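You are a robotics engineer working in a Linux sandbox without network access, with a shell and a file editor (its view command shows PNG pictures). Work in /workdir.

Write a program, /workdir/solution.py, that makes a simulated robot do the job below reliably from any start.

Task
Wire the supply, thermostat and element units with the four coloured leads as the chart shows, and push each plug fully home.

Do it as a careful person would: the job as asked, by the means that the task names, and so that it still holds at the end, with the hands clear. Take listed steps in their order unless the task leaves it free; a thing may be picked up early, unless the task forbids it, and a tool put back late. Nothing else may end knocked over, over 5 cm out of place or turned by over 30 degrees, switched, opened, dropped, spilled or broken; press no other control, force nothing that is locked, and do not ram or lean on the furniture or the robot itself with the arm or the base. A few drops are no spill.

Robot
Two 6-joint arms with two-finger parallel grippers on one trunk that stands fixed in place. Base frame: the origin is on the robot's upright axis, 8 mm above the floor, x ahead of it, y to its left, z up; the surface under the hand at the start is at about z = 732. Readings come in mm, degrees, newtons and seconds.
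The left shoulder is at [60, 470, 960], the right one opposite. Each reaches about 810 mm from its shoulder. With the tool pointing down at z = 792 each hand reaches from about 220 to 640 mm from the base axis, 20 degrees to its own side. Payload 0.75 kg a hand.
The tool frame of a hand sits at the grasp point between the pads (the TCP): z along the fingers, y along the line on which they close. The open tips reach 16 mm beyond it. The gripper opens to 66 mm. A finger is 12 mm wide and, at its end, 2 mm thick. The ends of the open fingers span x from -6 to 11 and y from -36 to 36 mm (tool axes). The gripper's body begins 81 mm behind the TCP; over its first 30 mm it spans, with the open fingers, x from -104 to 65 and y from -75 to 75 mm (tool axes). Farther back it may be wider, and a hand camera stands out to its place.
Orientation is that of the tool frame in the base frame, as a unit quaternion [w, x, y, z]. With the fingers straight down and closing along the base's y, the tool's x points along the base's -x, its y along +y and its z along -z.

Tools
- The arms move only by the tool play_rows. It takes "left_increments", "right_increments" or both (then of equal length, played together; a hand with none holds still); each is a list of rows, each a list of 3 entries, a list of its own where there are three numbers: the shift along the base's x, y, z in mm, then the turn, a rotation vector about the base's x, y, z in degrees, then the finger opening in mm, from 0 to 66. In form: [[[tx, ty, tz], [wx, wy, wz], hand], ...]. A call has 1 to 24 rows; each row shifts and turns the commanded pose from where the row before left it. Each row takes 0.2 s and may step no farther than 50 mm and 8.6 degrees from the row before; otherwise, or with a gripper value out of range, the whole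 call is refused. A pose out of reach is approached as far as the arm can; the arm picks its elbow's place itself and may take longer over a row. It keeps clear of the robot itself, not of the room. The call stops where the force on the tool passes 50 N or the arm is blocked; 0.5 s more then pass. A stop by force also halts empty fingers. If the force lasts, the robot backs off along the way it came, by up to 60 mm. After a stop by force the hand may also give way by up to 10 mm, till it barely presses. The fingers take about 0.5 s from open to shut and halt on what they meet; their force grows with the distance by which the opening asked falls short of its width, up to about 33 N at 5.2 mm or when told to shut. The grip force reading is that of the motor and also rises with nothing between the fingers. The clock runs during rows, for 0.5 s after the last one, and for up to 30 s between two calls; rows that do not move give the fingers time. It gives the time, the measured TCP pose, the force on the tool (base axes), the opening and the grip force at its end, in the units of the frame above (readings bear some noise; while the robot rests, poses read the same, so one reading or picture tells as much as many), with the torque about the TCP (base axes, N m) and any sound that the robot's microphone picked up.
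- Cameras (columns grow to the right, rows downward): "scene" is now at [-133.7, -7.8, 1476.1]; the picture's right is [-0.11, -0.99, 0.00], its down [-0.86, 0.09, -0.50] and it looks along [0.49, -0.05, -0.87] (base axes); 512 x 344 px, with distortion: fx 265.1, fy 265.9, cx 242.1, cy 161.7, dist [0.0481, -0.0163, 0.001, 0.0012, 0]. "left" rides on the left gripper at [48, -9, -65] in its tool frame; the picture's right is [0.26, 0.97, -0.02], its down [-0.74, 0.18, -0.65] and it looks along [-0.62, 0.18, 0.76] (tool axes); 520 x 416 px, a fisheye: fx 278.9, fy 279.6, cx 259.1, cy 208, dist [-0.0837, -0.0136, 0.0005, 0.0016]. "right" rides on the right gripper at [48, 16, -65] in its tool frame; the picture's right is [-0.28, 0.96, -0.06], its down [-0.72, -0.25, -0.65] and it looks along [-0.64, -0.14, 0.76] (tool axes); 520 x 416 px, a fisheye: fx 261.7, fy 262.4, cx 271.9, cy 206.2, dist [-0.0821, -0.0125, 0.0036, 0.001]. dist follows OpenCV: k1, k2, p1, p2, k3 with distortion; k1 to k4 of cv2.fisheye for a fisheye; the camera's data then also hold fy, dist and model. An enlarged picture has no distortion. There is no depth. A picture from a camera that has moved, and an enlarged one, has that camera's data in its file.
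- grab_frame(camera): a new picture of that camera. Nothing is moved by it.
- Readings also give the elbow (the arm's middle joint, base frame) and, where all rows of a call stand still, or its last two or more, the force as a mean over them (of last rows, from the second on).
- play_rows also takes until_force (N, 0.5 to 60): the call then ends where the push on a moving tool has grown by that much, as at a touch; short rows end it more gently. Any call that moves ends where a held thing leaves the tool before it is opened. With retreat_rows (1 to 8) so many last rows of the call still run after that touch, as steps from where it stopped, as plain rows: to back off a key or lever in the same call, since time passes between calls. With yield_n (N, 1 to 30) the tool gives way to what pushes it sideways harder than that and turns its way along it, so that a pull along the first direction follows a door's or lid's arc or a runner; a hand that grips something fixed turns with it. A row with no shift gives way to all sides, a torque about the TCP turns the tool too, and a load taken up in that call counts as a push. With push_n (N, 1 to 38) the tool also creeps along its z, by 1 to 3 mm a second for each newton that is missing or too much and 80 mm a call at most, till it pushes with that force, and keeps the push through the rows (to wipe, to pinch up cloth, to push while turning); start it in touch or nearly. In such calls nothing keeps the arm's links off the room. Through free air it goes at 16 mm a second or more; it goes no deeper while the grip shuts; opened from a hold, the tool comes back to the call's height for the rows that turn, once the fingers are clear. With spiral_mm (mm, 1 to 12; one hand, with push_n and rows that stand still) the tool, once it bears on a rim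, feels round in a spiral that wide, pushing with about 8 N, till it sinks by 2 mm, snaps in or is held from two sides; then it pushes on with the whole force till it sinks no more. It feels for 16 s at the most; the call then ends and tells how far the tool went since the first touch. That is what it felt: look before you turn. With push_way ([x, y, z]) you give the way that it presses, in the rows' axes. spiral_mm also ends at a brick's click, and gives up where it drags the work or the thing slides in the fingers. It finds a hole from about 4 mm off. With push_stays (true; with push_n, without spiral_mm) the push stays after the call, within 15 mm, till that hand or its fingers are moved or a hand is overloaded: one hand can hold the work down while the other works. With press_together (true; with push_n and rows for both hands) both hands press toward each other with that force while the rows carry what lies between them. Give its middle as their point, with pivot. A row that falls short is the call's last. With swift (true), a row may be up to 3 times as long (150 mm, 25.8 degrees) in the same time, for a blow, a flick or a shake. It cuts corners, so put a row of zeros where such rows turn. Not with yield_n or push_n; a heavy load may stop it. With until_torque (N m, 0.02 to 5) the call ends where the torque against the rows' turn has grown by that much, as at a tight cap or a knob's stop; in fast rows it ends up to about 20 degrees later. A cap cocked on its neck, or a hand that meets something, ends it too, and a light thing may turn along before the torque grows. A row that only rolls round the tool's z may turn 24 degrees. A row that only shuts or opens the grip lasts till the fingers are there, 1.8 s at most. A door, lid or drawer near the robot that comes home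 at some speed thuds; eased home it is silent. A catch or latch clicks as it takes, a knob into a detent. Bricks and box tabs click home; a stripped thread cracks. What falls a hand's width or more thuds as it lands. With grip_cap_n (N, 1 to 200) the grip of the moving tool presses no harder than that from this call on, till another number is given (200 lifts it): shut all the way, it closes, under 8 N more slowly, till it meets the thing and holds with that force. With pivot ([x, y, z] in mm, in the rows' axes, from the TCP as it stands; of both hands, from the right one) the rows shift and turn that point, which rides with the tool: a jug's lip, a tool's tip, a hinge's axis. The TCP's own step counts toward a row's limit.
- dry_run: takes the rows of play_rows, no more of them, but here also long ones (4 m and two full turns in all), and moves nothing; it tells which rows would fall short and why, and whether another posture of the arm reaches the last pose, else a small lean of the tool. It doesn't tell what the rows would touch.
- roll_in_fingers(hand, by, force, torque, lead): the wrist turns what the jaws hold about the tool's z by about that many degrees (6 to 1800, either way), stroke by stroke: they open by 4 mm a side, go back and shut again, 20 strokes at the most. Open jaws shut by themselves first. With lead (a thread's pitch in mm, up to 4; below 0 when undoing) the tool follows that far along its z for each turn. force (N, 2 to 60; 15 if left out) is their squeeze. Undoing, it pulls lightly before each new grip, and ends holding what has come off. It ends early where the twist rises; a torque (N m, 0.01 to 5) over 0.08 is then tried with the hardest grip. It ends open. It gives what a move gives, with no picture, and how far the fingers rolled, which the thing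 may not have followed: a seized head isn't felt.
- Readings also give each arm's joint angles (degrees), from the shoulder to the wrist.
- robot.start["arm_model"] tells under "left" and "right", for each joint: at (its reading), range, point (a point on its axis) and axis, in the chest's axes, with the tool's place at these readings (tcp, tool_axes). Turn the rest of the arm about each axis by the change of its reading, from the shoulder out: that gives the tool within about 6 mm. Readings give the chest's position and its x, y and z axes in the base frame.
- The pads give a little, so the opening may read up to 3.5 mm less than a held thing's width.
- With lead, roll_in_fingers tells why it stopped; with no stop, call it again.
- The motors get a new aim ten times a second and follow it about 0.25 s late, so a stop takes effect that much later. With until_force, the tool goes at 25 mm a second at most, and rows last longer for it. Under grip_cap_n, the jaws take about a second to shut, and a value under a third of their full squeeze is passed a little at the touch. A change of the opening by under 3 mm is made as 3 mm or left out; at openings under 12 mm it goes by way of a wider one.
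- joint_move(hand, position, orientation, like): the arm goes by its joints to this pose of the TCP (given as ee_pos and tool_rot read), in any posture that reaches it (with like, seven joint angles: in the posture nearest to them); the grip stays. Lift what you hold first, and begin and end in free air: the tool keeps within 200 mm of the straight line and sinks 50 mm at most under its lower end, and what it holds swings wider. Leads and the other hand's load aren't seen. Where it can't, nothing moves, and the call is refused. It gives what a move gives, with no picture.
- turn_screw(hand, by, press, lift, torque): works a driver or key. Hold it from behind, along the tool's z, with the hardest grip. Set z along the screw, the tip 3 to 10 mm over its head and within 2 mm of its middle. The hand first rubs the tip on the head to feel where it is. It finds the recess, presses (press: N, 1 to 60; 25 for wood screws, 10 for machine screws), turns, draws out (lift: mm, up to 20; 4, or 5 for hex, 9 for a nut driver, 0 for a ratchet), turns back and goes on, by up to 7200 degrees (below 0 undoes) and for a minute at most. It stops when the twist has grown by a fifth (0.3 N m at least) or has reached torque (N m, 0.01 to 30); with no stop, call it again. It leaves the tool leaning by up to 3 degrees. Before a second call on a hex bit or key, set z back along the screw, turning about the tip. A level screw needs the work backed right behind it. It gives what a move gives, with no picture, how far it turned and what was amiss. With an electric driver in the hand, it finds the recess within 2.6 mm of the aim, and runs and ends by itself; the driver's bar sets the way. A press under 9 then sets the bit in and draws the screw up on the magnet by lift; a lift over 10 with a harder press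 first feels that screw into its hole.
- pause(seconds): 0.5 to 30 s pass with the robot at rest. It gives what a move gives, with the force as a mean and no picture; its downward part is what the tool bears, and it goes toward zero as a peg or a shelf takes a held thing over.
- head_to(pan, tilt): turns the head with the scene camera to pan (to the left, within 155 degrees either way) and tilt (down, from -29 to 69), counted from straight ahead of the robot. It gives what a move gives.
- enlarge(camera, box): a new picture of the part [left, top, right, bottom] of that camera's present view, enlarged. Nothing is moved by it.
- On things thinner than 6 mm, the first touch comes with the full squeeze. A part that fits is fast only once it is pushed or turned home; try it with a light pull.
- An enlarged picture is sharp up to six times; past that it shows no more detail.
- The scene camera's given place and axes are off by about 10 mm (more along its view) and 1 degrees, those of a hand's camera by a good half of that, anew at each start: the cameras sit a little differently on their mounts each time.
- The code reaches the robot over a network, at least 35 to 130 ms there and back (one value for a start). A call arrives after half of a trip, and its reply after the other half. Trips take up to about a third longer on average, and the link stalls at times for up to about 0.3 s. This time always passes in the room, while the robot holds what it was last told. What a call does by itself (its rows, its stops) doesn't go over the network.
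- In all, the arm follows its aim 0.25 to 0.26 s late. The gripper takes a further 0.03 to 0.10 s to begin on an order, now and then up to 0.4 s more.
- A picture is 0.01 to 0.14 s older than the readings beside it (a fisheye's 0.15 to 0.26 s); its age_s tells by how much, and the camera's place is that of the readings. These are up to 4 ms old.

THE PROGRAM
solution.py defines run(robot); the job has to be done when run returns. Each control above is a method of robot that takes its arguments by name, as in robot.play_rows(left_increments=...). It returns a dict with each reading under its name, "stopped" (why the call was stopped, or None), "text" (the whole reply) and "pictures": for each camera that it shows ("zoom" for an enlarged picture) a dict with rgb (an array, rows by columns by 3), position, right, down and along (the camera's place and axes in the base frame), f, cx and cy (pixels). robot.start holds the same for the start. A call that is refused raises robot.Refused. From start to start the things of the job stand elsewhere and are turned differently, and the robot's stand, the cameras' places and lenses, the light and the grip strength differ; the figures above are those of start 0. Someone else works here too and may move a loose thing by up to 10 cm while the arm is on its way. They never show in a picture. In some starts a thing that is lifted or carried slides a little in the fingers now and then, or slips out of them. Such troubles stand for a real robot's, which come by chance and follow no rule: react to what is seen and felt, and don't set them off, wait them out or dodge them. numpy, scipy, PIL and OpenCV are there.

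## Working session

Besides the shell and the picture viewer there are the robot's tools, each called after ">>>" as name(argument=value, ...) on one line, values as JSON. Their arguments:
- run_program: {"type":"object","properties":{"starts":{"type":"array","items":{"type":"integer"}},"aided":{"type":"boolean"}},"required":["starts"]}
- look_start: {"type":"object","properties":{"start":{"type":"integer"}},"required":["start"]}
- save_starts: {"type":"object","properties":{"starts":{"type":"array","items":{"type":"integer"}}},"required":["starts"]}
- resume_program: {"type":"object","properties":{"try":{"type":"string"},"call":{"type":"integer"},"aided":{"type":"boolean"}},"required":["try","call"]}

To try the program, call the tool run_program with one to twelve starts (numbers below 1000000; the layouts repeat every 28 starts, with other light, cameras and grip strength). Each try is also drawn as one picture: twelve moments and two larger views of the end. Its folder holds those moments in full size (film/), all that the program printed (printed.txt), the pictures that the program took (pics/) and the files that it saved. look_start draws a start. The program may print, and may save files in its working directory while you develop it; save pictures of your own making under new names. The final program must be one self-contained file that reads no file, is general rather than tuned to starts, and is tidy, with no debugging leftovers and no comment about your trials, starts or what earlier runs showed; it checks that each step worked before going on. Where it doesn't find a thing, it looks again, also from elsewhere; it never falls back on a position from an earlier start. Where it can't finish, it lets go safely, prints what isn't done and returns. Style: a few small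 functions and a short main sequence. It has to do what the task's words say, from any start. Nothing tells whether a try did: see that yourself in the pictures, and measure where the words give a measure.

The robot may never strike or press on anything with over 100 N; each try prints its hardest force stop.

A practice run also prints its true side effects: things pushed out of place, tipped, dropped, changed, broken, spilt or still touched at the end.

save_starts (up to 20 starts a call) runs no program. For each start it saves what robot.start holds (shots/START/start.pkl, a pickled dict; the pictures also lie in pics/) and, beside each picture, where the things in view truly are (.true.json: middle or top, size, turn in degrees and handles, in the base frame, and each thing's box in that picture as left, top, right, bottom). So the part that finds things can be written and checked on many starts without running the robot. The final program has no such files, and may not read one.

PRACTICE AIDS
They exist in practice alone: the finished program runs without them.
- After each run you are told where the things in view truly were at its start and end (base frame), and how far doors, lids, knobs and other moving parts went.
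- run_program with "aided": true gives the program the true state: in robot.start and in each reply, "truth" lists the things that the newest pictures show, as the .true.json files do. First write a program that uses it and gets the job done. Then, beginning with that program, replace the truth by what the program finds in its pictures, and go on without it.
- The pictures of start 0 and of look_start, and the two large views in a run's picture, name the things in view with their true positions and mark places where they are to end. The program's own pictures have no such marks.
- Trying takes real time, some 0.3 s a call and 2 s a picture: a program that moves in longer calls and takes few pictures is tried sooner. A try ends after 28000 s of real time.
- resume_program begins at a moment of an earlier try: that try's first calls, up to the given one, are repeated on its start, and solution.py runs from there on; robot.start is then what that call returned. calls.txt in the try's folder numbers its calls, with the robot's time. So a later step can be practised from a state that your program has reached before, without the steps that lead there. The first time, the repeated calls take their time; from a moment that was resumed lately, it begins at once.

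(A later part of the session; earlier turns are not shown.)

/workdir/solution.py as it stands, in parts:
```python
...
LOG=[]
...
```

>>> run_program(starts=[0], aided=true)

```text
start 0: the program ran to its end; ended at 22 s after 23 calls; force stops 0; side effects: none; picture: runs/004_start0/film.png
truly, at the start (base frame, mm): blue lead middle [295.0, 122.0, 735.0]; blue plug middle [251.0, 347.0, 739.0], turned -70.0 degrees; blue plug middle [244.0, -112.0, 739.0], turned -121.0 degrees; red lead middle [440.0, 188.0, 736.0]; red plug middle [435.0, 353.0, 739.0], turned -48.0 degrees; red plug middle [477.0, 29.0, 739.0], turned -163.0 degrees; green lead middle [357.0, 37.0, 735.0]; green plug middle [358.0, 275.0, 739.0], turned -10.0 degrees; green plug middle [290.0, -189.0, 739.0], turned -75.0 degrees; brown lead middle [415.0, -71.0, 737.0]; brown plug middle [395.0, 98.0, 739.0], turned -81.0 degrees; brown plug middle [537.0, -220.0, 739.0], turned -103.0 degrees; wiring chart middle [731.0, 56.0, 866.0], turned -85.0 degrees
truly, at the end (base frame, mm): blue lead middle [295.0, 122.0, 735.0]; blue plug middle [251.0, 347.0, 739.0], turned -70.0 degrees; blue plug middle [244.0, -112.0, 739.0], turned -121.0 degrees; red lead middle [440.0, 188.0, 736.0]; red plug middle [435.0, 353.0, 739.0], turned -48.0 degrees; red plug middle [477.0, 29.0, 739.0], turned -163.0 degrees; green lead middle [357.0, 37.0, 735.0]; green plug middle [358.0, 275.0, 739.0], turned -10.0 degrees; green plug middle [290.0, -189.0, 739.0], turned -75.0 degrees; brown lead middle [415.0, -71.0, 737.0]; brown plug middle [395.0, 98.0, 739.0], turned -81.0 degrees; brown plug middle [537.0, -220.0, 739.0], turned -103.0 degrees; wiring chart middle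 [731.0, 56.0, 866.0], turned -85.0 degrees
ght_moment', 'right_width', 'right_gripper_force', 'right_joint angles', 'right_elbow', 'chest position', 'chest axes', 'head pan, tilt', 'truth', 'pictures'] {}
{'stopped': None, 'text': 'left hand would fall short: row 2 (row 2: the arm is stretched; short by 381.0 mm and 0.0 degrees; no clear posture reaches the last pose from here)', 'left hand would fall short': 'row 2 (row 2: the arm is stretched; short by 381.0 mm and 0.0 degrees; no clear posture reaches the last pose from here)', 'truth': [{'name': 'blue lead', 'centre': [295.0, 122.0, 735.0], 'corners': [[248.0, -84.0, 739.0], [248.0, -84.0, 739.0], [267.0, 323.0, 739.0], [267.0, 323.0, 739.0]], 'top_z': 739.0}, {'name': 'blue plug', 'centre': [251.0, 347.0, 739.0], 'size': [14.0, 14.0, 46.0], 'yaw': -70.0, 'tilt': 90, 'foot_top_z': [732.0, 746.0]}, {'name': 'blue plug', 'centre': [244.0, -112.0, 739.0], 'size': [14.0, 14.0, 46.0], 'yaw': -121.0, 'tilt': 90, 'foot_top_z': [732.0, 746.0]}, {'name': 'red lead', 'centre': [440.0, 188.0, 736.0], 'corners': [[434.0, 325.0, 739.0], [467.0, 55.0, 739.0], [467.0, 55.0, 739.0], [434.0, 325.0, 739.0]], 'top_z': 740.0}, {'name': 'red plug', 'centre': [435.0, 353.0, 739.0], 'size': [14.0, 14.0, 46.0], 'yaw': -48.0, 'tilt': 90, 'foot_top_z': [732.0, 746.0]}, {'name': 'red plug', 'centre': [477.0, 29.0, 739.0], 'size': [14.0, 14.0, 46.0], 'yaw': -163.0, 'tilt': 90, 'foot_top_z': [732.0, 746.0]}, {'name': 'green lead', 'centre': [357.0, 37.0, 735.0], 'corners': [[300.0, -162.0, 739.0], [300.0, -162.0, 739.0], [361.0, 247.0, 739.0], [361.0, 247.0, 739.0]], 'top_z': 739.0}, {'name': 'green plug', 'centre': [358.0, 275.0, 739.0], 'size': [14.0, 14.0, 46.0], 'yaw': -10.0, 'tilt': 90, 'foot_top_z': [732.0, 746.0]}, {'name': 'green plug',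 'centre': [290.0, -189.0, 739.0], 'size': [14.0, 14.0, 46.0], 'yaw': -75.0, 'tilt': 90, 'foot_top_z': [732.0, 746.0]}, {'name': 'brown lead', 'centre': [415.0, -71.0, 737.0], 'corners': [[366.0, 60.0, 739.0], [517.0, -199.0, 739.0], [517.0, -199.0, 739.0], [377.0, 76.0, 739.0]], 'top_z': 739.0}, {'name': 'brown plug', 'centre': [395.0, 98.0, 739.0], 'size': [14.0, 14.0, 46.0], 'yaw': -81.0, 'tilt': 90, 'foot_top_z': [732.0, 746.0]}, {'name': 'brown plug', 'centre': [537.0, -220.0, 739.0], 'size': [14.0, 14.0, 46.0], 'yaw': -103.0, 'tilt': 90, 'foot_top_z': [732.0, 746.0]}, {'name': 'wiring chart', 'centre': [731.0, 56.0, 866.0], 'size': [424.0, 194.0, 268.0], 'yaw': -85.0, 'tilt': 0, 'foot_top_z': [732.0, 1000.0]}], 'pictures': {}}
```

```bash
cd /workdir; ls runs/004_start0 runs/004_start0/*/; cat runs/004_start0/calls.txt | cut -c1-200; grep -E "^(==|ERR)" runs/004_start0/printed.txt; head -30 runs/004_start0/printed.txt
```

```text
runs/004_start0:
calls.txt
film
film.png
log.pkl
pics
printed.txt
solution.py

runs/004_start0/film/:
00_0s.png
01_0s.png
02_6s.png
03_6s.png
04_6s.png
05_6s.png
06_12s.png
07_12s.png
08_19s.png
09_19s.png
10_22s.png
11_22s.png

runs/004_start0/pics/:
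000_left.json
000_left.png
000_right.json
000_right.png
000_scene.json
000_scene.png
005_scene.json
005_scene.png
006_zoom.json
006_zoom.png
007_zoom.json
007_zoom.png
008_zoom.json
008_zoom.png
009_zoom.json
009_zoom.png
010_zoom.json
010_zoom.png
011_zoom.json
011_zoom.png
012_zoom.json
012_zoom.png
013_zoom.json
013_zoom.png
018_zoom.json
018_zoom.png
024_zoom.json
024_zoom.png
1 2.0 s play_rows
2 4.8 s play_rows
3 6.1 s head_to
4 6.2 s grab_frame
5 6.3 s enlarge
6 6.5 s enlarge
7 6.6 s enlarge
8 6.7 s enlarge
9 6.8 s enlarge
10 7.0 s enlarge
11 7.1 s enlarge
12 7.2 s enlarge
13 9.9 s play_rows
14 11.1 s play_rows
15 12.2 s play_rows
16 12.3 s enlarge
17 15.4 s play_rows
18 16.9 s play_rows
19 18.7 s play_rows
20 20.3 s play_rows
21 20.4 s enlarge
22 21.6 s pause
23 21.7 s dry_run
== go left [300, 380, 1000]
ERR [ 2.1 -0.3  2.7] [ 0.         -0.11459148  0.11459148]
== go right [300, -380, 1000]
ERR [-1.1 -1.4  3.9] [ 0.34377032  0.57295054 -0.22918022]
== head
== grab
== enl
== enl
== enl
== enl
== enl
== enl
== enl
== enl
== go left [450, 180, 880]
ERR [-4.   1.9  0.1] [-0.11459133 -0.11459133 -0.22918266]
== go left [470, 180, 830]
ERR [-1.1  1.8 -1.9] [0.         0.54806865 0.        ]
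== go left [510, 180, 800]
ERR [-15.7  -5.6   1.6] [-0.7301523   0.99990811  1.50066219]
== enl
== go right [450, -80, 880]
ERR [-5.1 -2.7  0.5] [ 0.22918151  0.45836303 -0.11459076]
== go right [510, -80, 800]
ERR [-2.5 -2.6  4.4] [0.7901536  0.30275029 0.1393254 ]
== go right [510, -80, 800]
ERR [-2.1 -2.9  3.3] [0.7502161  0.18983824 0.3650202 ]
== go right [510, -80, 800]
ERR [-2.1 -2.9  3.3] [0.7502161  0.18983824 0.3650202 ]
== enl
== pause
== go left [300, 380, 1000]
time_s: 2.0
left_ee_pos: [302.1, 379.7, 1002.7]
left_tool_rot: [0.001, -0.001, 1.0, 0.0]
left_ft_force: [8.8, -2.9, 1.2]
left_moment: [0.01, -0.19, 0.02]
left_width: 66.0
left_gripper_force: 0.0
left_joint angles: [20.5, -17.9, 0.0, 119.7, 0.0, 78.1, 20.5]
left_elbow: [27.1, 481.9, 1263.9]
right_ee_pos: [274.7, -87.1, 1072.7]
right_tool_rot: [-0.004, -0.003, 1.0, -0.008]
right_ft_force: [-2.0, -2.9, -2.3]
right_moment: [0.16, -0.01, -0.01]
right_width: 66.0
right_gripper_force: 0.1
right_joint angles: [60.7, 17.2, 0.0, 64.4, 0.1, 99.4, 60.4]
right_elbow: [130.9, -343.1, 1228.8]
left joints allow a turn about the tool's z of: [190.0, -150.0]
chest position: [-0.1, 0.0, 959.9]
chest axes: [[1.0, 0.0, 0.0], [0.0, 1.0, 0.0], [0.0, 0.0, 1.0]]
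head pan, tilt: [-6.1, 60.3]
['stopped', 'text', 'time_s', 'left_ee_pos', 'left_tool_rot', 'left_ft_force', 'left_moment', 'left_width', 'left_gripper_force', 'left_joint angles', 'left_elbow', 'right_ee_pos', 'right_tool_rot', 'right_ft_force', 'right_moment', 'right_width', 'right_gripper_force', 'right_joint angles', 'right_elbow', "left joints allow a turn about the tool's z of", 'chest position', 'chest axes', 'head pan, tilt', 'truth', 'pictures'] {}
ERR [ 2.1 -0.3  2.7] [ 0.         -0.11459148  0.11459148]
== go right [300, -380, 1000]
time_s: 4.8
left_ee_pos: [301.4, 379.9, 1002.5]
left_tool_rot: [0.001, 0.001, 1.0, -0.001]
left_ft_force: [8.6, -4.0, 1.8]
left_moment: [0.11, -0.03, 0.02]
```

View /workdir/runs/004_start0/film.png

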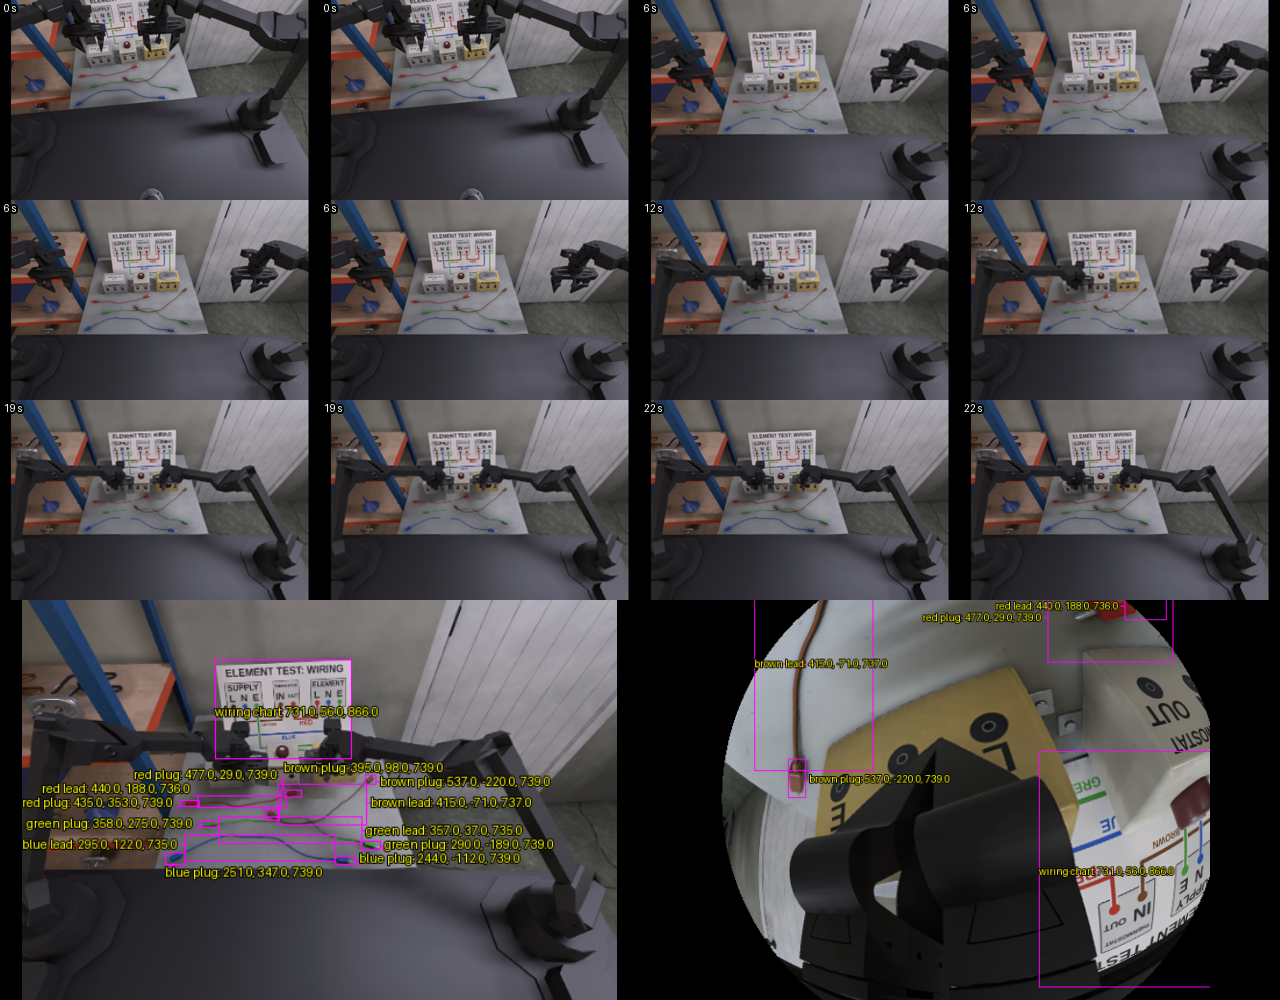

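```bash
cd /workdir && cat > dev/mont.py <<'E'
import sys,cv2,numpy as np
def montage(ims,cols,w=None,labels=None):
    if w: ims=[cv2.resize(i,(w,int(i.shape[0]*w/i.shape[1])),interpolation=cv2.INTER_AREA if w<i.shape[1] else cv2.INTER_CUBIC) for i in ims]
    H=max(i.shape[0] for i in ims);W=max(i.shape[1] for i in ims)
    rows=(len(ims)+cols-1)//cols
    out=np.zeros((rows*H,cols*W,3),np.uint8)
    for k,i in enumerate(ims):
        if i.ndim==2:i=np.dstack([i]*3)
        y,x=k//cols*H,k%cols*W
        out[y:y+i.shape[0],x:x+i.shape[1]]=i
        if labels: cv2.putText(out,str(labels[k]),(x+3,y+14),0,0.45,(0,255,255),1)
    return out
if __name__=='__main__':
    fs=sys.argv[4:]
    cv2.imwrite(sys.argv[1],montage([cv2.imread(f) for f in fs],int(sys.argv[2]),int(sys.argv[3]),[f.split('/')[-1] for f in fs]))
E
python3 dev/mont.py view/a.png 3 0 runs/004_start0/pics/0{06,07,08,09,10,11,12,13,18}_zoom.png; cat runs/004_start0/pics/{006,008,018}_zoom.json; python3 -c "
import cv2,glob
for f in sorted(glob.glob('runs/004_start0/pics/*zoom.png')): print(f,cv2.imread(f).shape)"; grep -A9 "== go left \[510" runs/004_start0/printed.txt; grep -A18 "== pause" runs/004_start0/printed.txt
```

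```text
{"position": [-120.3, -0.1, 1490.5], "right": [-0.0009, -1.0, 0.0], "down": [-0.7662, 0.0007, -0.6426], "along": [0.6426, -0.0006, -0.7662], "f": 852.5, "cx": 300.9, "cy": 266.0, "age_s": 0.053}{"position": [-120.3, -0.1, 1490.5], "right": [-0.0009, -1.0, 0.0], "down": [-0.7662, 0.0007, -0.6426], "along": [0.6426, -0.0006, -0.7662], "f": 2128.5, "cx": 608.9, "cy": 390.2, "age_s": 0.037}{"position": [428.3, 164.2, 849.8], "right": [-0.2791, 0.9572, -0.0766], "down": [0.4843, 0.2091, 0.8495], "along": [0.8292, 0.2001, -0.5219], "f": 590.2, "cx": 257.1, "cy": 438.7, "age_s": 0.204}runs/004_start0/pics/006_zoom.png (346, 512, 3)
runs/004_start0/pics/007_zoom.png (346, 512, 3)
runs/004_start0/pics/008_zoom.png (346, 512, 3)
runs/004_start0/pics/009_zoom.png (346, 512, 3)
runs/004_start0/pics/010_zoom.png (346, 512, 3)
runs/004_start0/pics/011_zoom.png (346, 512, 3)
runs/004_start0/pics/012_zoom.png (346, 512, 3)
runs/004_start0/pics/013_zoom.png (346, 512, 3)
runs/004_start0/pics/018_zoom.png (520, 520, 3)
runs/004_start0/pics/024_zoom.png (520, 520, 3)
== go left [510, 180, 800]
time_s: 12.2
left_ee_pos: [494.3, 174.4, 801.6]
left_tool_rot: [0.165, -0.014, 0.986, -0.004]
left_ft_force: [-20.1, 9.9, 8.2]
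left_moment: [0.17, -0.54, 0.55]
left_width: 66.0
left_gripper_force: 0.0
left_joint angles: [38.6, 36.9, 0.0, 88.4, -17.8, 41.0, 52.4]
left_elbow: [238.1, 328.2, 1164.0]
== pause
time_s: 21.6
left_ee_pos: [494.3, 174.0, 801.1]
left_tool_rot: [0.165, -0.015, 0.986, -0.003]
left_ft_force: [-22.6, 10.3, 9.5]
left_mean force: [-22.61, 10.57, 8.95]
left_moment: [0.21, -0.65, 0.52]
left_width: 66.0
left_gripper_force: 0.0
left_joint angles: [38.7, 37.0, 0.0, 88.3, -17.8, 41.0, 52.5]
left_elbow: [237.9, 327.1, 1164.0]
right_ee_pos: [507.9, -82.9, 803.3]
right_tool_rot: [0.172, -0.002, 0.985, 0.007]
right_ft_force: [-1.5, -2.6, 3.8]
right_mean force: [-2.06, -2.23, 2.9]
right_moment: [0.03, -0.06, 0.06]
right_width: 0.0
right_gripper_force: 25.7
right_joint angles: [45.3, 49.1, 0.0, 64.5, -16.8, 52.8, 53.7]
```

View /workdir/view/a.png

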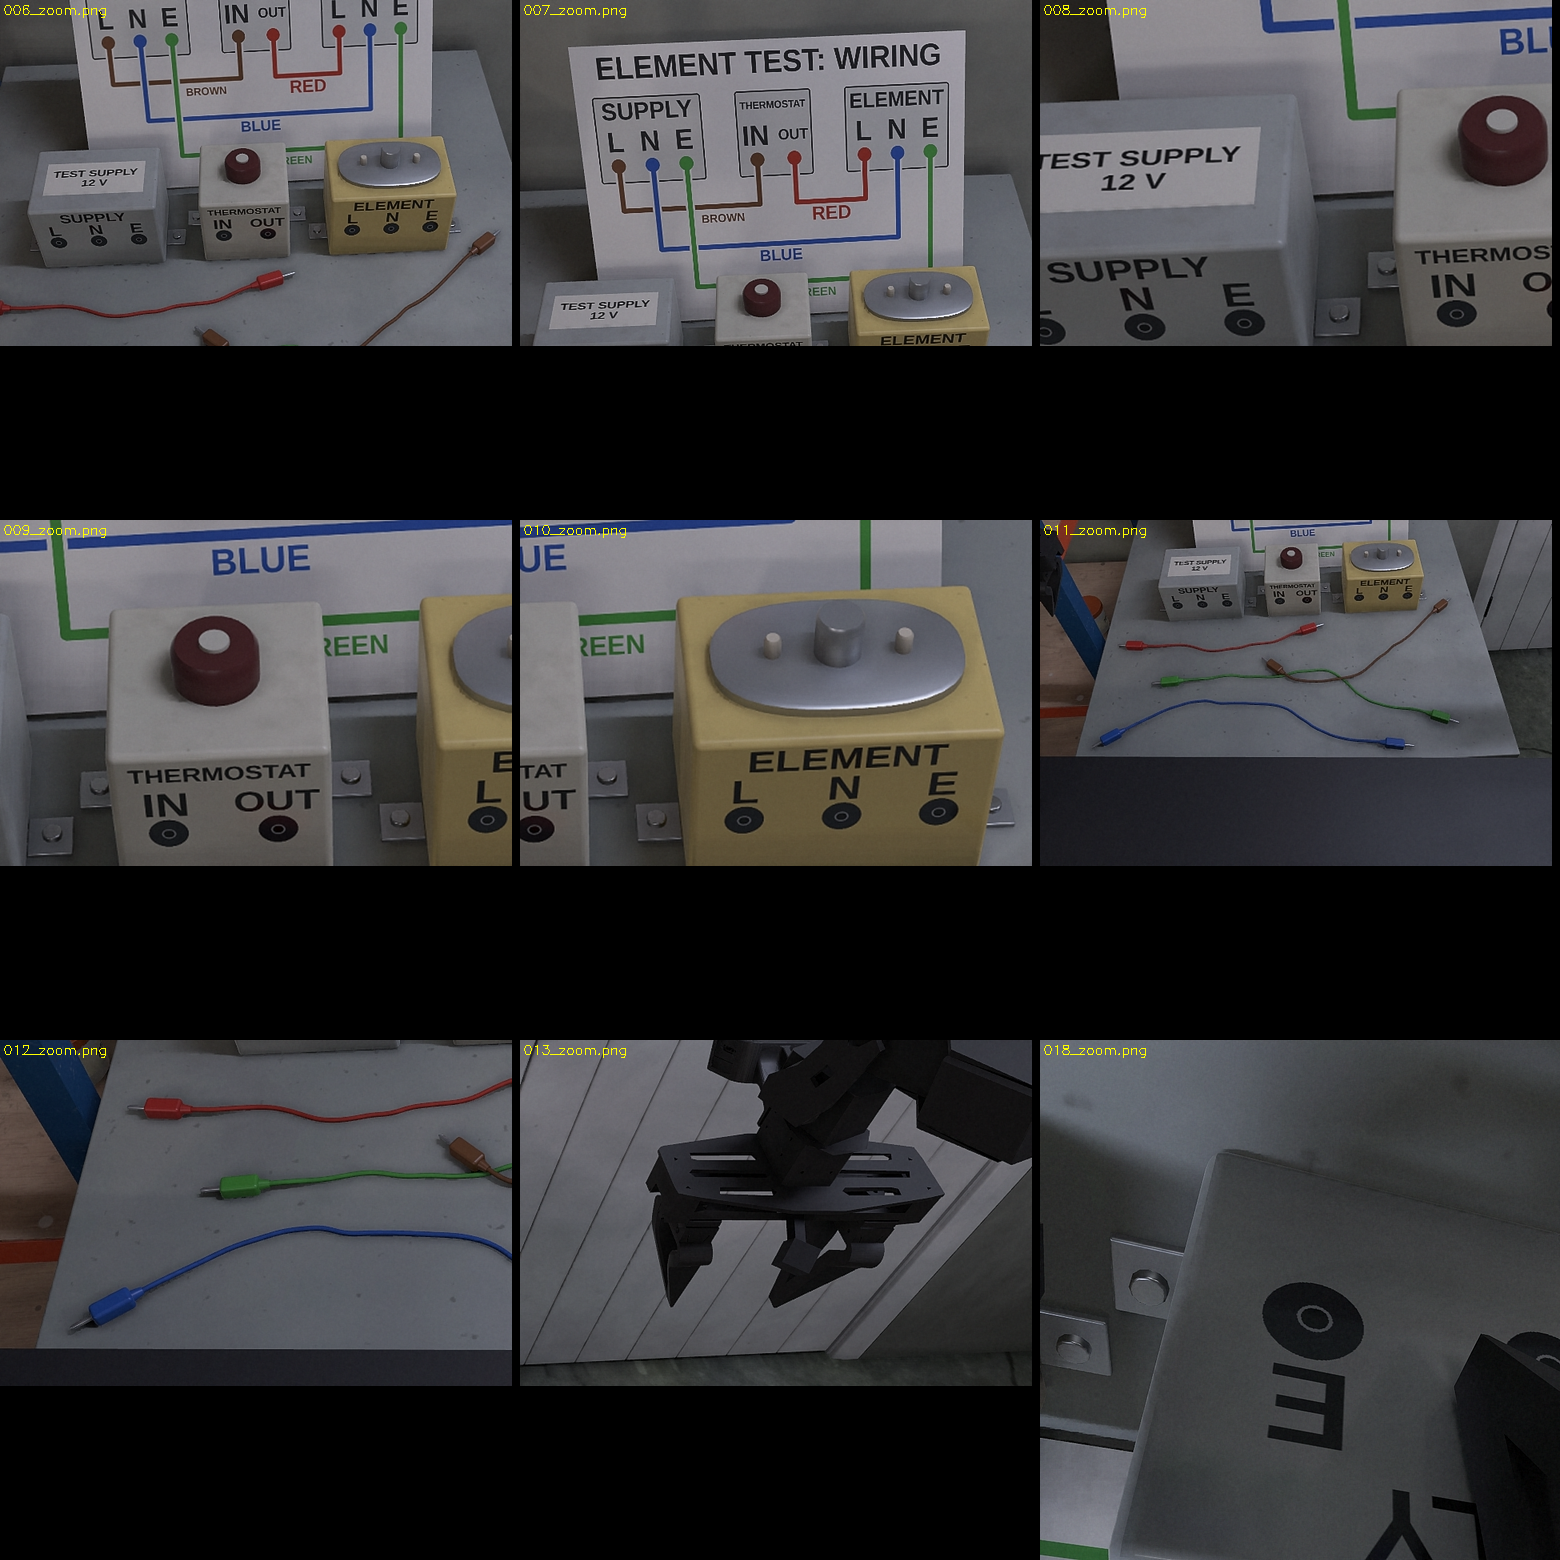

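```bash
cd /workdir && python3 - <<'E'
import pickle,numpy as np
from scipy.spatial.transform import Rotation as Rot
np.set_printoptions(precision=2,suppress=True,linewidth=200)
def R_of(q): return Rot.from_quat([q[1],q[2],q[3],q[0]]).as_matrix()
for s in range(28):
    d=pickle.load(open(f'shots/{s}/start.pkl','rb'))
    o=[]
    for h in('left','right'):
        R=R_of(d[h+'_tool_rot']);c=d['pictures'][h]
        o+=[np.round(R.T@(c['position']-d[h+'_ee_pos'])),R.T@c['along'],np.round(d[h+'_ee_pos'])]
    print(s,*o)
E
python3 dev/mont.py view/a.png 3 0 runs/004_start0/pics/024_zoom.png shots/{1,2,3,4,5}/pics/000_left.png
```

```text
0 [ 47.  -9. -67.] [-0.62  0.18  0.76] [ 369.  195. 1002.] [ 49.  16. -64.] [-0.64 -0.14  0.76] [ 275.  -87. 1073.]
1 [ 48. -16. -69.] [-0.64  0.17  0.75] [ 330.  124. 1004.] [ 50.  15. -64.] [-0.61 -0.16  0.78] [ 286. -209. 1114.]
2 [ 47. -15. -69.] [-0.58  0.21  0.79] [ 276.   84. 1056.] [ 52.  14. -63.] [-0.63 -0.21  0.75] [ 328. -130. 1003.]
3 [ 48. -15. -64.] [-0.64  0.11  0.77] [ 316.  158. 1086.] [ 54.   9. -67.] [-0.5  -0.17  0.85] [ 341.  -90. 1016.]
4 [ 52.  -9. -64.] [-0.63  0.15  0.76] [ 335.  108. 1026.] [ 45.  14. -62.] [-0.6  -0.11  0.79] [ 315. -159. 1035.]
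5 [ 48.  -6. -63.] [-0.63  0.2   0.75] [ 331.  123. 1035.] [ 55.  10. -61.] [-0.58 -0.11  0.8 ] [ 314. -161. 1074.]
6 [ 51. -12. -63.] [-0.5   0.2   0.85] [ 330.  128. 1052.] [ 53.  11. -62.] [-0.54 -0.2   0.82] [ 326. -135. 1011.]
7 [ 49. -11. -66.] [-0.62  0.12  0.78] [ 323.  142. 1008.] [ 56.  17. -66.] [-0.6  -0.15  0.79] [ 320. -148. 1008.]
8 [ 55.  -8. -66.] [-0.59  0.19  0.78] [321. 146. 997.] [ 55.   9. -61.] [-0.57 -0.09  0.82] [ 315. -159. 1057.]
9 [ 54.  -9. -68.] [-0.53  0.18  0.83] [ 363.  205. 1029.] [ 54.  13. -62.] [-0.57 -0.2   0.8 ] [ 326. -132. 1040.]
10 [ 51.  -8. -68.] [-0.65  0.13  0.75] [ 308.  173. 1093.] [ 55.  14. -63.] [-0.51 -0.18  0.84] [ 342.  -84. 1032.]
11 [ 52. -11. -68.] [-0.58  0.18  0.79] [ 371.  191. 1028.] [ 48.  11. -65.] [-0.62 -0.14  0.77] [ 324. -138.  999.]
12 [ 45. -14. -65.] [-0.64  0.16  0.75] [ 349.   43. 1012.] [ 52.  18. -64.] [-0.59 -0.17  0.79] [ 288. -205. 1107.]
13 [ 49. -19. -66.] [-0.52  0.09  0.85] [ 313.  163. 1037.] [ 49.  20. -66.] [-0.58 -0.11  0.81] [ 327. -131. 1007.]
14 [ 53. -11. -66.] [-0.54  0.15  0.83] [340.  93. 994.] [ 47.  15. -61.] [-0.57 -0.21  0.79] [ 331. -123.  994.]
15 [ 52. -19. -69.] [-0.59  0.1   0.8 ] [ 374.  185. 1014.] [ 54.  15. -67.] [-0.5  -0.2   0.85] [ 337. -101. 1012.]
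16 [ 52. -19. -67.] [-0.62  0.18  0.76] [ 332.  121. 1049.] [ 52.  16. -65.] [-0.52 -0.12  0.85] [ 264. -116. 1076.]
17 [ 50. -13. -68.] [-0.57  0.2   0.8 ] [ 344.   76. 1009.] [ 44.  19. -61.] [-0.58 -0.11  0.81] [ 342. -239. 1042.]
18 [ 53. -10. -65.] [-0.58  0.12  0.81] [ 304.  180. 1119.] [ 54.   7. -67.] [-0.61 -0.22  0.76] [ 321. -144. 1003.]
19 [ 47. -18. -68.] [-0.52  0.17  0.84] [339.  95. 998.] [ 52.  11. -65.] [-0.6  -0.11  0.79] [ 346. -233. 1040.]
20 [ 49. -12. -69.] [-0.59  0.12  0.8 ] [ 390.  221. 1008.] [ 56.   8. -62.] [-0.51 -0.18  0.84] [ 276.  -85. 1063.]
21 [ 54.  -9. -68.] [-0.51  0.19  0.84] [ 339.   95. 1001.] [ 56.  14. -65.] [-0.57 -0.12  0.81] [ 360. -211. 1060.]
22 [ 50. -11. -68.] [-0.61  0.15  0.78] [ 263.  118. 1084.] [ 52.  14. -65.] [-0.59 -0.17  0.79] [ 274.  -88. 1074.]
23 [ 48. -18. -67.] [-0.62  0.17  0.76] [ 334.  252. 1068.] [ 50.  10. -61.] [-0.51 -0.14  0.85] [ 342.  -82. 1013.]
24 [ 56. -15. -68.] [-0.55  0.17  0.82] [ 311.  169. 1082.] [ 49.  14. -64.] [-0.56 -0.15  0.82] [ 339.  -94. 1001.]
25 [ 48. -20. -67.] [-0.58  0.08  0.81] [ 333.  116. 1015.] [ 57.  15. -67.] [-0.57 -0.11  0.82] [ 343. -239. 1087.]
26 [ 54.  -8. -68.] [-0.63  0.12  0.77] [ 325.  137. 1000.] [ 48.  12. -65.] [-0.57 -0.14  0.81] [ 333. -116. 1036.]
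27 [ 53. -18. -69.] [-0.56  0.18  0.81] [ 374.  184. 1001.] [ 50.   8. -62.] [-0.62 -0.19  0.76] [ 329. -126. 1000.]
```

View /workdir/view/a.png

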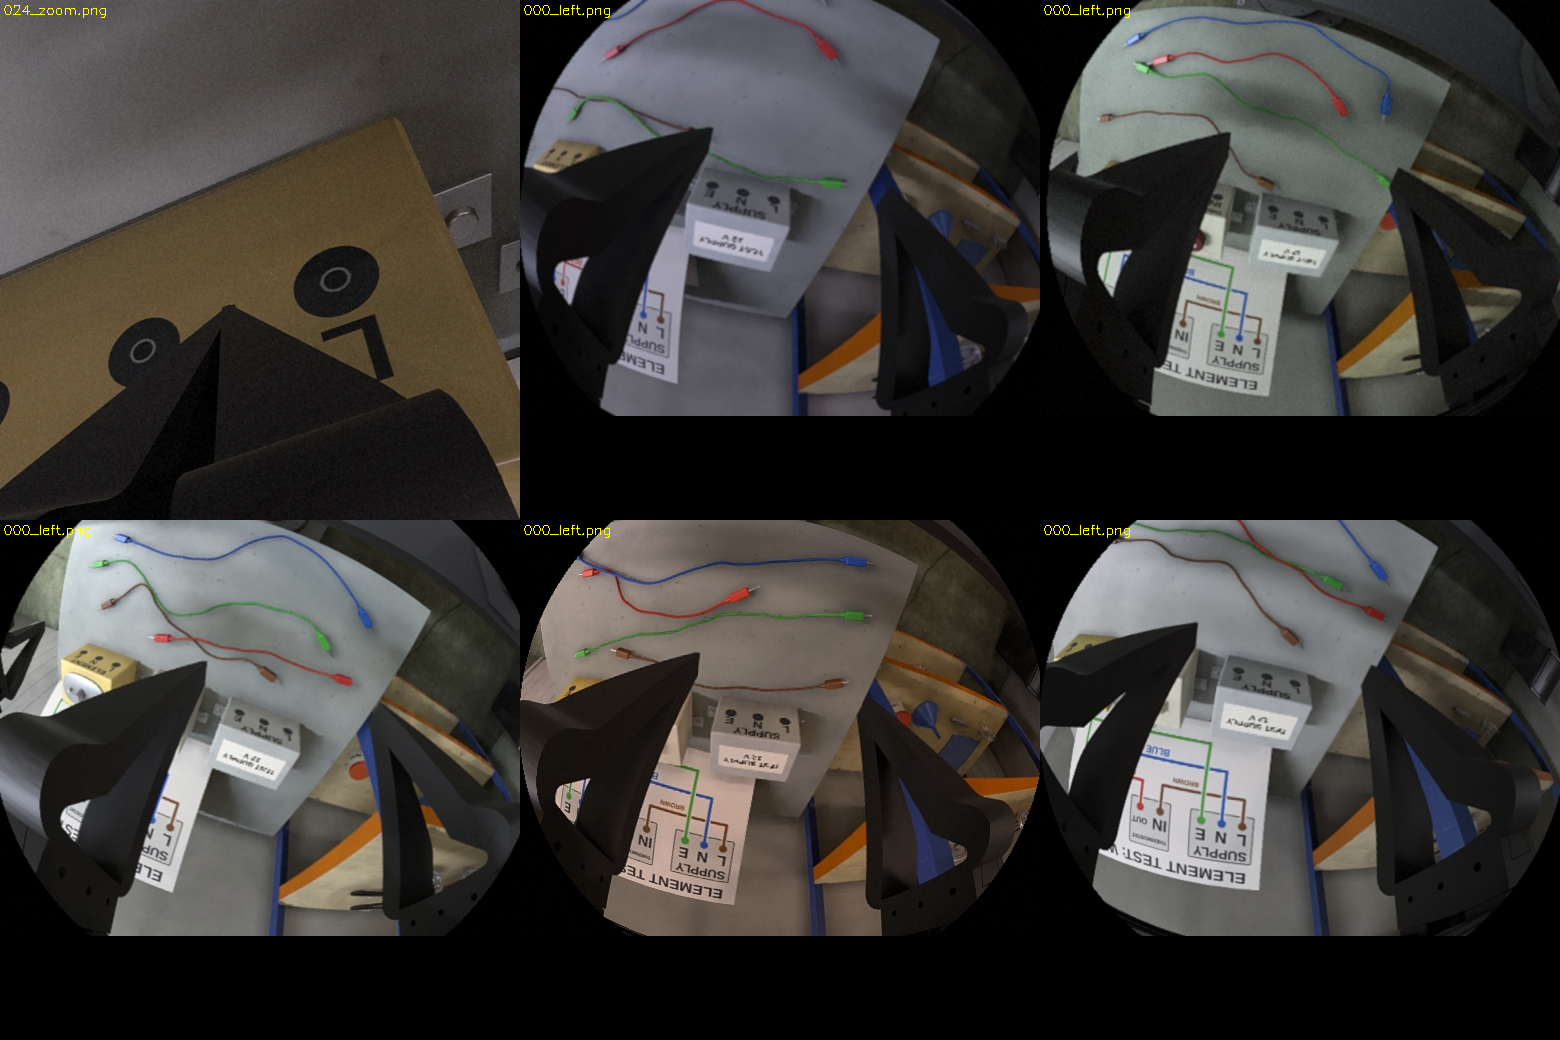

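```bash
cd /workdir && cat > dev/base.py <<'E'
import numpy as np, pickle, cv2, time
from scipy.spatial.transform import Rotation as Rot
np.set_printoptions(precision=2,suppress=True,linewidth=200)
def R_of(q): return Rot.from_quat([q[1],q[2],q[3],q[0]]).as_matrix()
DOWN=np.diag([-1.,1,-1])
def ori(yaw,tilt,roll=0): return Rot.from_euler('ZYX',[yaw,-tilt,roll],degrees=True).as_matrix()@DOWN
def rv(R): return Rot.from_matrix(R).as_rotvec(degrees=True)
def axes(c): return np.column_stack([c['right'],c['down'],c['along']])
def cam_px(c,d):
    d=np.atleast_2d(d).astype(float); x=d[:,:2]/d[:,2:]
    m=c.get('model')
    if m=='fisheye':
        r=np.linalg.norm(d[:,:2],axis=1)+1e-12;t=np.arctan2(r,d[:,2]);k=c['dist']
        x=d[:,:2]*(t*(1+k[0]*t**2+k[1]*t**4+k[2]*t**6+k[3]*t**8)/r)[:,None]
    elif m=='radial':
        k=c['dist'];r2=(x**2).sum(1);a,b=x.T
        s=1+k[0]*r2+k[1]*r2**2+k[4]*r2**3
        x=np.column_stack([a*s+2*k[2]*a*b+k[3]*(r2+2*a*a),b*s+k[2]*(r2+2*b*b)+2*k[3]*a*b])
    return x*[c['f'],c.get('fy',c['f'])]+[c['cx'],c['cy']]
def proj(c,P): return cam_px(c,(np.atleast_2d(P)-c['position'])@axes(c))
def cam_ray(c,u):
    u=np.atleast_2d(u).astype(float).reshape(-1,1,2)
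    K=np.array([[c['f'],0,c['cx']],[0,c.get('fy',c['f']),c['cy']],[0,0,1.]])
    m=c.get('model')
    if m=='fisheye': x=cv2.fisheye.undistortPoints(u,K,np.array(c['dist'],float))
    else: x=cv2.undistortPoints(u,K,np.array(c['dist'],float) if m else None)
    d=np.column_stack([x.reshape(-1,2),np.ones(len(x))])
    return d/np.linalg.norm(d,axis=1)[:,None]
def ray(c,u): return cam_ray(c,u)@axes(c).T
def on_z(c,u,z):
    d=ray(c,u); return c['position']+d*((z-c['position'][2])/d[:,2])[:,None]
class Bot:
    def __init__(s,robot):
        s.r=robot;s.last=robot.start;s.LOG=[]
        s.cmd={h:[np.array(s.last[h+'_ee_pos']),R_of(s.last[h+'_tool_rot'])] for h in('left','right')}
        s.w={h:s.last[h+'_width'] for h in s.cmd}
        s.log('start',robot.start)
    def log(s,n,r):
        r=dict(r);r['cmd']={h:[v[0].copy(),v[1].copy()] for h,v in s.cmd.items()}
        if 'left_ee_pos' in r: s.last=r
        else: r['last']={k:v for k,v in s.last.items() if k not in('pictures','truth')}
        s.LOG.append((n,r)); return r
    def pose(s,h): return np.array(s.last[h+'_ee_pos']),R_of(s.last[h+'_tool_rot'])
    def go2(s,T,n=None,still=0,tag='go',**kw):
        D={h:(np.array(p)-s.cmd[h][0],rv(R@s.cmd[h][1].T)) for h,(p,R) in T.items()}
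        n=n or int(max(max(np.linalg.norm(d)/35,np.linalg.norm(w)/8,1) for d,w in D.values()))+1
        a={h+'_increments':[[list(d/n),list(w/n),s.w[h]]]*n+[[[0,0,0],[0,0,0],s.w[h]]]*still for h,(d,w) in D.items()}
        r=s.r.play_rows(**a,**kw)
        for h,(p,R) in T.items(): s.cmd[h]=[np.array(p,float),R]
        s.log(tag,r)
        for h,(p,R) in T.items():
            print(tag,h,np.array(p),'err',s.pose(h)[0]-p,rv(s.pose(h)[1]@R.T),'F',r[h+'_ft_force'],'w',r[h+'_width'],r[h+'_gripper_force'],r['stopped'],[ (k,v) for k,v in r.items() if 'sound' in k or 'hear' in k])
        return r
    def go(s,h,p,R=None,w=None,**kw):
        if w is not None: s.w[h]=w
        return s.go2({h:(p,s.cmd[h][1] if R is None else R)},**kw)
    def grip(s,h,w,**kw): return s.go(h,s.cmd[h][0],w=w,n=1,tag='grip',**kw)
    def grab(s,c,tag='grab'): return s.log(tag,s.r.grab_frame(camera=c))['pictures'][c]
    def zoom(s,c,u,hw,hh=None,tag='zoom'):
        hh=hh or (hw*.672 if c=='scene' else hw)
        H,W=s.r.start['pictures'][c]['rgb'].shape[:2] if c in s.r.start['pictures'] else ((344,512) if c=='scene' else (416,520))
        u=[np.clip(u[0],hw,W-hw),np.clip(u[1],hh,H-hh)]
        r=s.r.enlarge(camera=c,box=[int(u[0]-hw),int(u[1]-hh),int(u[0]+hw),int(u[1]+hh)])
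        r['cam']=c
        return s.log(tag,r)['pictures']['zoom']
def run(robot):
    b=Bot(robot)
    try: main(b)
    finally: pickle.dump(b.LOG,open('log.pkl','wb'))
E
cat > dev/e2.py <<'E'
def main(b):
    b.go2({'left':([300,330,1000],ori(0,0)),'right':([300,-330,1000],ori(0,0))})
    b.log('head',b.r.head_to(pan=0,tilt=50))
    h='left'
    P=np.array([358,275,739.]); yaw=96; a=np.array([np.cos(np.radians(yaw)),np.sin(np.radians(yaw)),0])
    G=P-8*a
    R=ori(yaw,15)
    b.go(h,G+[0,0,120],R,w=40); b.grab(h)
    b.go(h,G+[0,0,40],R); c=b.grab(h); b.zoom(h,proj(c,G)[0],70)
    b.go(h,G+[0,0,14],R); c=b.grab(h); b.zoom(h,proj(c,G)[0],70)
    b.go(h,G+[0,0,5],R); c=b.grab(h); b.zoom(h,proj(c,G)[0],70)
    b.grip(h,0); c=b.grab(h); b.zoom(h,proj(c,G)[0],70)
    s=b.grab('scene'); b.zoom('scene',proj(s,G+[0,0,30])[0],42)
    b.go(h,G+[0,0,100],R); b.grab(h); b.zoom(h,proj(c,G)[0],70)
    b.go(h,[330,180,900],ori(90,15)); b.zoom('scene',proj(s,[330,180,930])[0],42)
    b.go(h,[400,150,830],ori(0,15)); b.grab(h); b.zoom(h,proj(c,G)[0],70)
    b.go('right',[400,-90,850],ori(90,45)); c2=b.grab('right'); b.zoom('right',proj(c2,[400,150,840])[0],43);b.zoom('right',proj(c2,[400,150,900])[0],120)
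    b.go('right',[300,-330,1000],ori(0,0))
    b.go(h,[450,150,790],ori(0,15)); b.grab(h); b.zoom(h,proj(c,G)[0],70)
    b.zoom('scene',proj(s,[480,150,790])[0],42)
E
cat dev/base.py dev/e2.py > solution.py
```

```text
(no output)
```

>>> run_program(starts=[0], aided=true)

```text
start 0: the program ran to its end; ended at 27 s after 35 calls; force stops 0; side effects: rig green lead a is still touched; picture: runs/005_start0/film.png
truly, at the start (base frame, mm): blue lead middle [295.0, 122.0, 735.0]; blue plug middle [251.0, 347.0, 739.0], turned -70.0 degrees; blue plug middle [244.0, -112.0, 739.0], turned -121.0 degrees; red lead middle [440.0, 188.0, 736.0]; red plug middle [435.0, 353.0, 739.0], turned -48.0 degrees; red plug middle [477.0, 29.0, 739.0], turned -163.0 degrees; green lead middle [357.0, 37.0, 735.0]; green plug middle [358.0, 275.0, 739.0], turned -10.0 degrees; green plug middle [290.0, -189.0, 739.0], turned -75.0 degrees; brown lead middle [415.0, -71.0, 737.0]; brown plug middle [395.0, 98.0, 739.0], turned -81.0 degrees; brown plug middle [537.0, -220.0, 739.0], turned -103.0 degrees; wiring chart middle [731.0, 56.0, 866.0], turned -85.0 degrees
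truly, at the end (base frame, mm): blue lead middle [294.0, 122.0, 735.0]; blue plug middle [251.0, 347.0, 739.0], turned -76.0 degrees; blue plug middle [244.0, -113.0, 739.0], turned -114.0 degrees; red lead middle [440.0, 188.0, 736.0]; red plug middle [435.0, 353.0, 739.0], turned -48.0 degrees; red plug middle [477.0, 29.0, 739.0], turned -163.0 degrees; green lead middle [346.0, 33.0, 745.0]; green plug middle [455.0, 155.0, 780.0], turned 160.0 degrees; green plug middle [295.0, -182.0, 739.0], turned -111.0 degrees; brown lead middle [417.0, -69.0, 737.0]; brown plug middle [387.0, 107.0, 740.0], turned -121.0 degrees; brown plug middle [537.0, -220.0, 739.0], turned -118.0 degrees; wiring chart middle [731.0, 56.0, 866.0], turned -85.0 degrees
go left [ 300  330 1000] err [ 1.2 -1.1  1.5] [0.23 0.23 0.23] F [8.7, -4.8, 2.4] w 66.0 0.0 None []
go right [ 300 -330 1000] err [-0.2 -2.3  3.9] [ 0.    0.57 -0.11] F [9.2, 4.9, 2.2] w 66.0 0.0 None []
go left [358.84 267.04 859.  ] err [-3.14  1.86  2.9 ] [ 1.45  0.13 -0.18] F [-6.4, 7.0, 0.7] w 40.0 0.1 None []
go left [358.84 267.04 779.  ] err [-0.14 -1.24  7.1 ] [ 1.37 -0.26 -0.4 ] F [1.7, -1.1, 5.1] w 40.0 0.0 None []
go left [358.84 267.04 753.  ] err [-0.74 -1.14  7.7 ] [ 1.29 -0.21 -0.15] F [0.8, -1.9, 3.8] w 40.0 0.1 None []
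go left [358.84 267.04 744.  ] err [-1.04 -0.84  7.6 ] [ 1.21 -0.29 -0.24] F [1.8, -1.4, 5.0] w 40.0 0.1 None []
grip left [358.84 267.04 744.  ] err [-5.94 -2.04  7.  ] [ 1.42  0.23 -0.99] F [1.0, -4.3, 10.2] w 12.7 32.9 None []
go left [358.84 267.04 839.  ] err [-4.94  3.26 -5.2 ] [ 2.39  0.81 -0.02] F [1.5, 1.6, -7.0] w 12.7 33.3 None []
go left [330 180 900] err [-3.1  3.2  0.5] [ 1.91  0.17 -0.06] F [-4.8, 7.4, -2.3] w 12.7 33.2 None []
go left [400 150 830] err [-1.1  0.4  5.7] [-0.24 -0.74  0.08] F [0.8, -1.5, 3.6] w 12.7 32.9 None []
go right [400 -90 850] err [-3.9 -3.6  0.2] [-0.28  1.41  0.41] F [-9.5, -4.9, 3.2] w 66.0 0.0 None []
go right [ 300 -330 1000] err [-3.7 -0.8 -2. ] [0.34 1.03 0.23] F [0.2, 1.4, -6.4] w 66.0 0.1 None []
go left [450 150 790] err [-6.   6.5  2.1] [ 0.08 -0.17  0.24] F [-8.0, 7.0, 3.2] w 12.7 32.8 None []
```

```bash
cd /workdir; D=$(ls -d runs/*_start* | tail -1); cat $D/printed.txt; python3 dev/mont.py view/a.png 4 480 $(ls $D/pics/*.png | tail -n +4)
```

```text
go left [ 300  330 1000] err [ 1.2 -1.1  1.5] [0.23 0.23 0.23] F [8.7, -4.8, 2.4] w 66.0 0.0 None []
go right [ 300 -330 1000] err [-0.2 -2.3  3.9] [ 0.    0.57 -0.11] F [9.2, 4.9, 2.2] w 66.0 0.0 None []
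go left [358.84 267.04 859.  ] err [-3.14  1.86  2.9 ] [ 1.45  0.13 -0.18] F [-6.4, 7.0, 0.7] w 40.0 0.1 None []
go left [358.84 267.04 779.  ] err [-0.14 -1.24  7.1 ] [ 1.37 -0.26 -0.4 ] F [1.7, -1.1, 5.1] w 40.0 0.0 None []
go left [358.84 267.04 753.  ] err [-0.74 -1.14  7.7 ] [ 1.29 -0.21 -0.15] F [0.8, -1.9, 3.8] w 40.0 0.1 None []
go left [358.84 267.04 744.  ] err [-1.04 -0.84  7.6 ] [ 1.21 -0.29 -0.24] F [1.8, -1.4, 5.0] w 40.0 0.1 None []
grip left [358.84 267.04 744.  ] err [-5.94 -2.04  7.  ] [ 1.42  0.23 -0.99] F [1.0, -4.3, 10.2] w 12.7 32.9 None []
go left [358.84 267.04 839.  ] err [-4.94  3.26 -5.2 ] [ 2.39  0.81 -0.02] F [1.5, 1.6, -7.0] w 12.7 33.3 None []
go left [330 180 900] err [-3.1  3.2  0.5] [ 1.91  0.17 -0.06] F [-4.8, 7.4, -2.3] w 12.7 33.2 None []
go left [400 150 830] err [-1.1  0.4  5.7] [-0.24 -0.74  0.08] F [0.8, -1.5, 3.6] w 12.7 32.9 None []
go right [400 -90 850] err [-3.9 -3.6  0.2] [-0.28  1.41  0.41] F [-9.5, -4.9, 3.2] w 66.0 0.0 None []
go right [ 300 -330 1000] err [-3.7 -0.8 -2. ] [0.34 1.03 0.23] F [0.2, 1.4, -6.4] w 66.0 0.1 None []
go left [450 150 790] err [-6.   6.5  2.1] [ 0.08 -0.17  0.24] F [-8.0, 7.0, 3.2] w 12.7 32.8 None []
```

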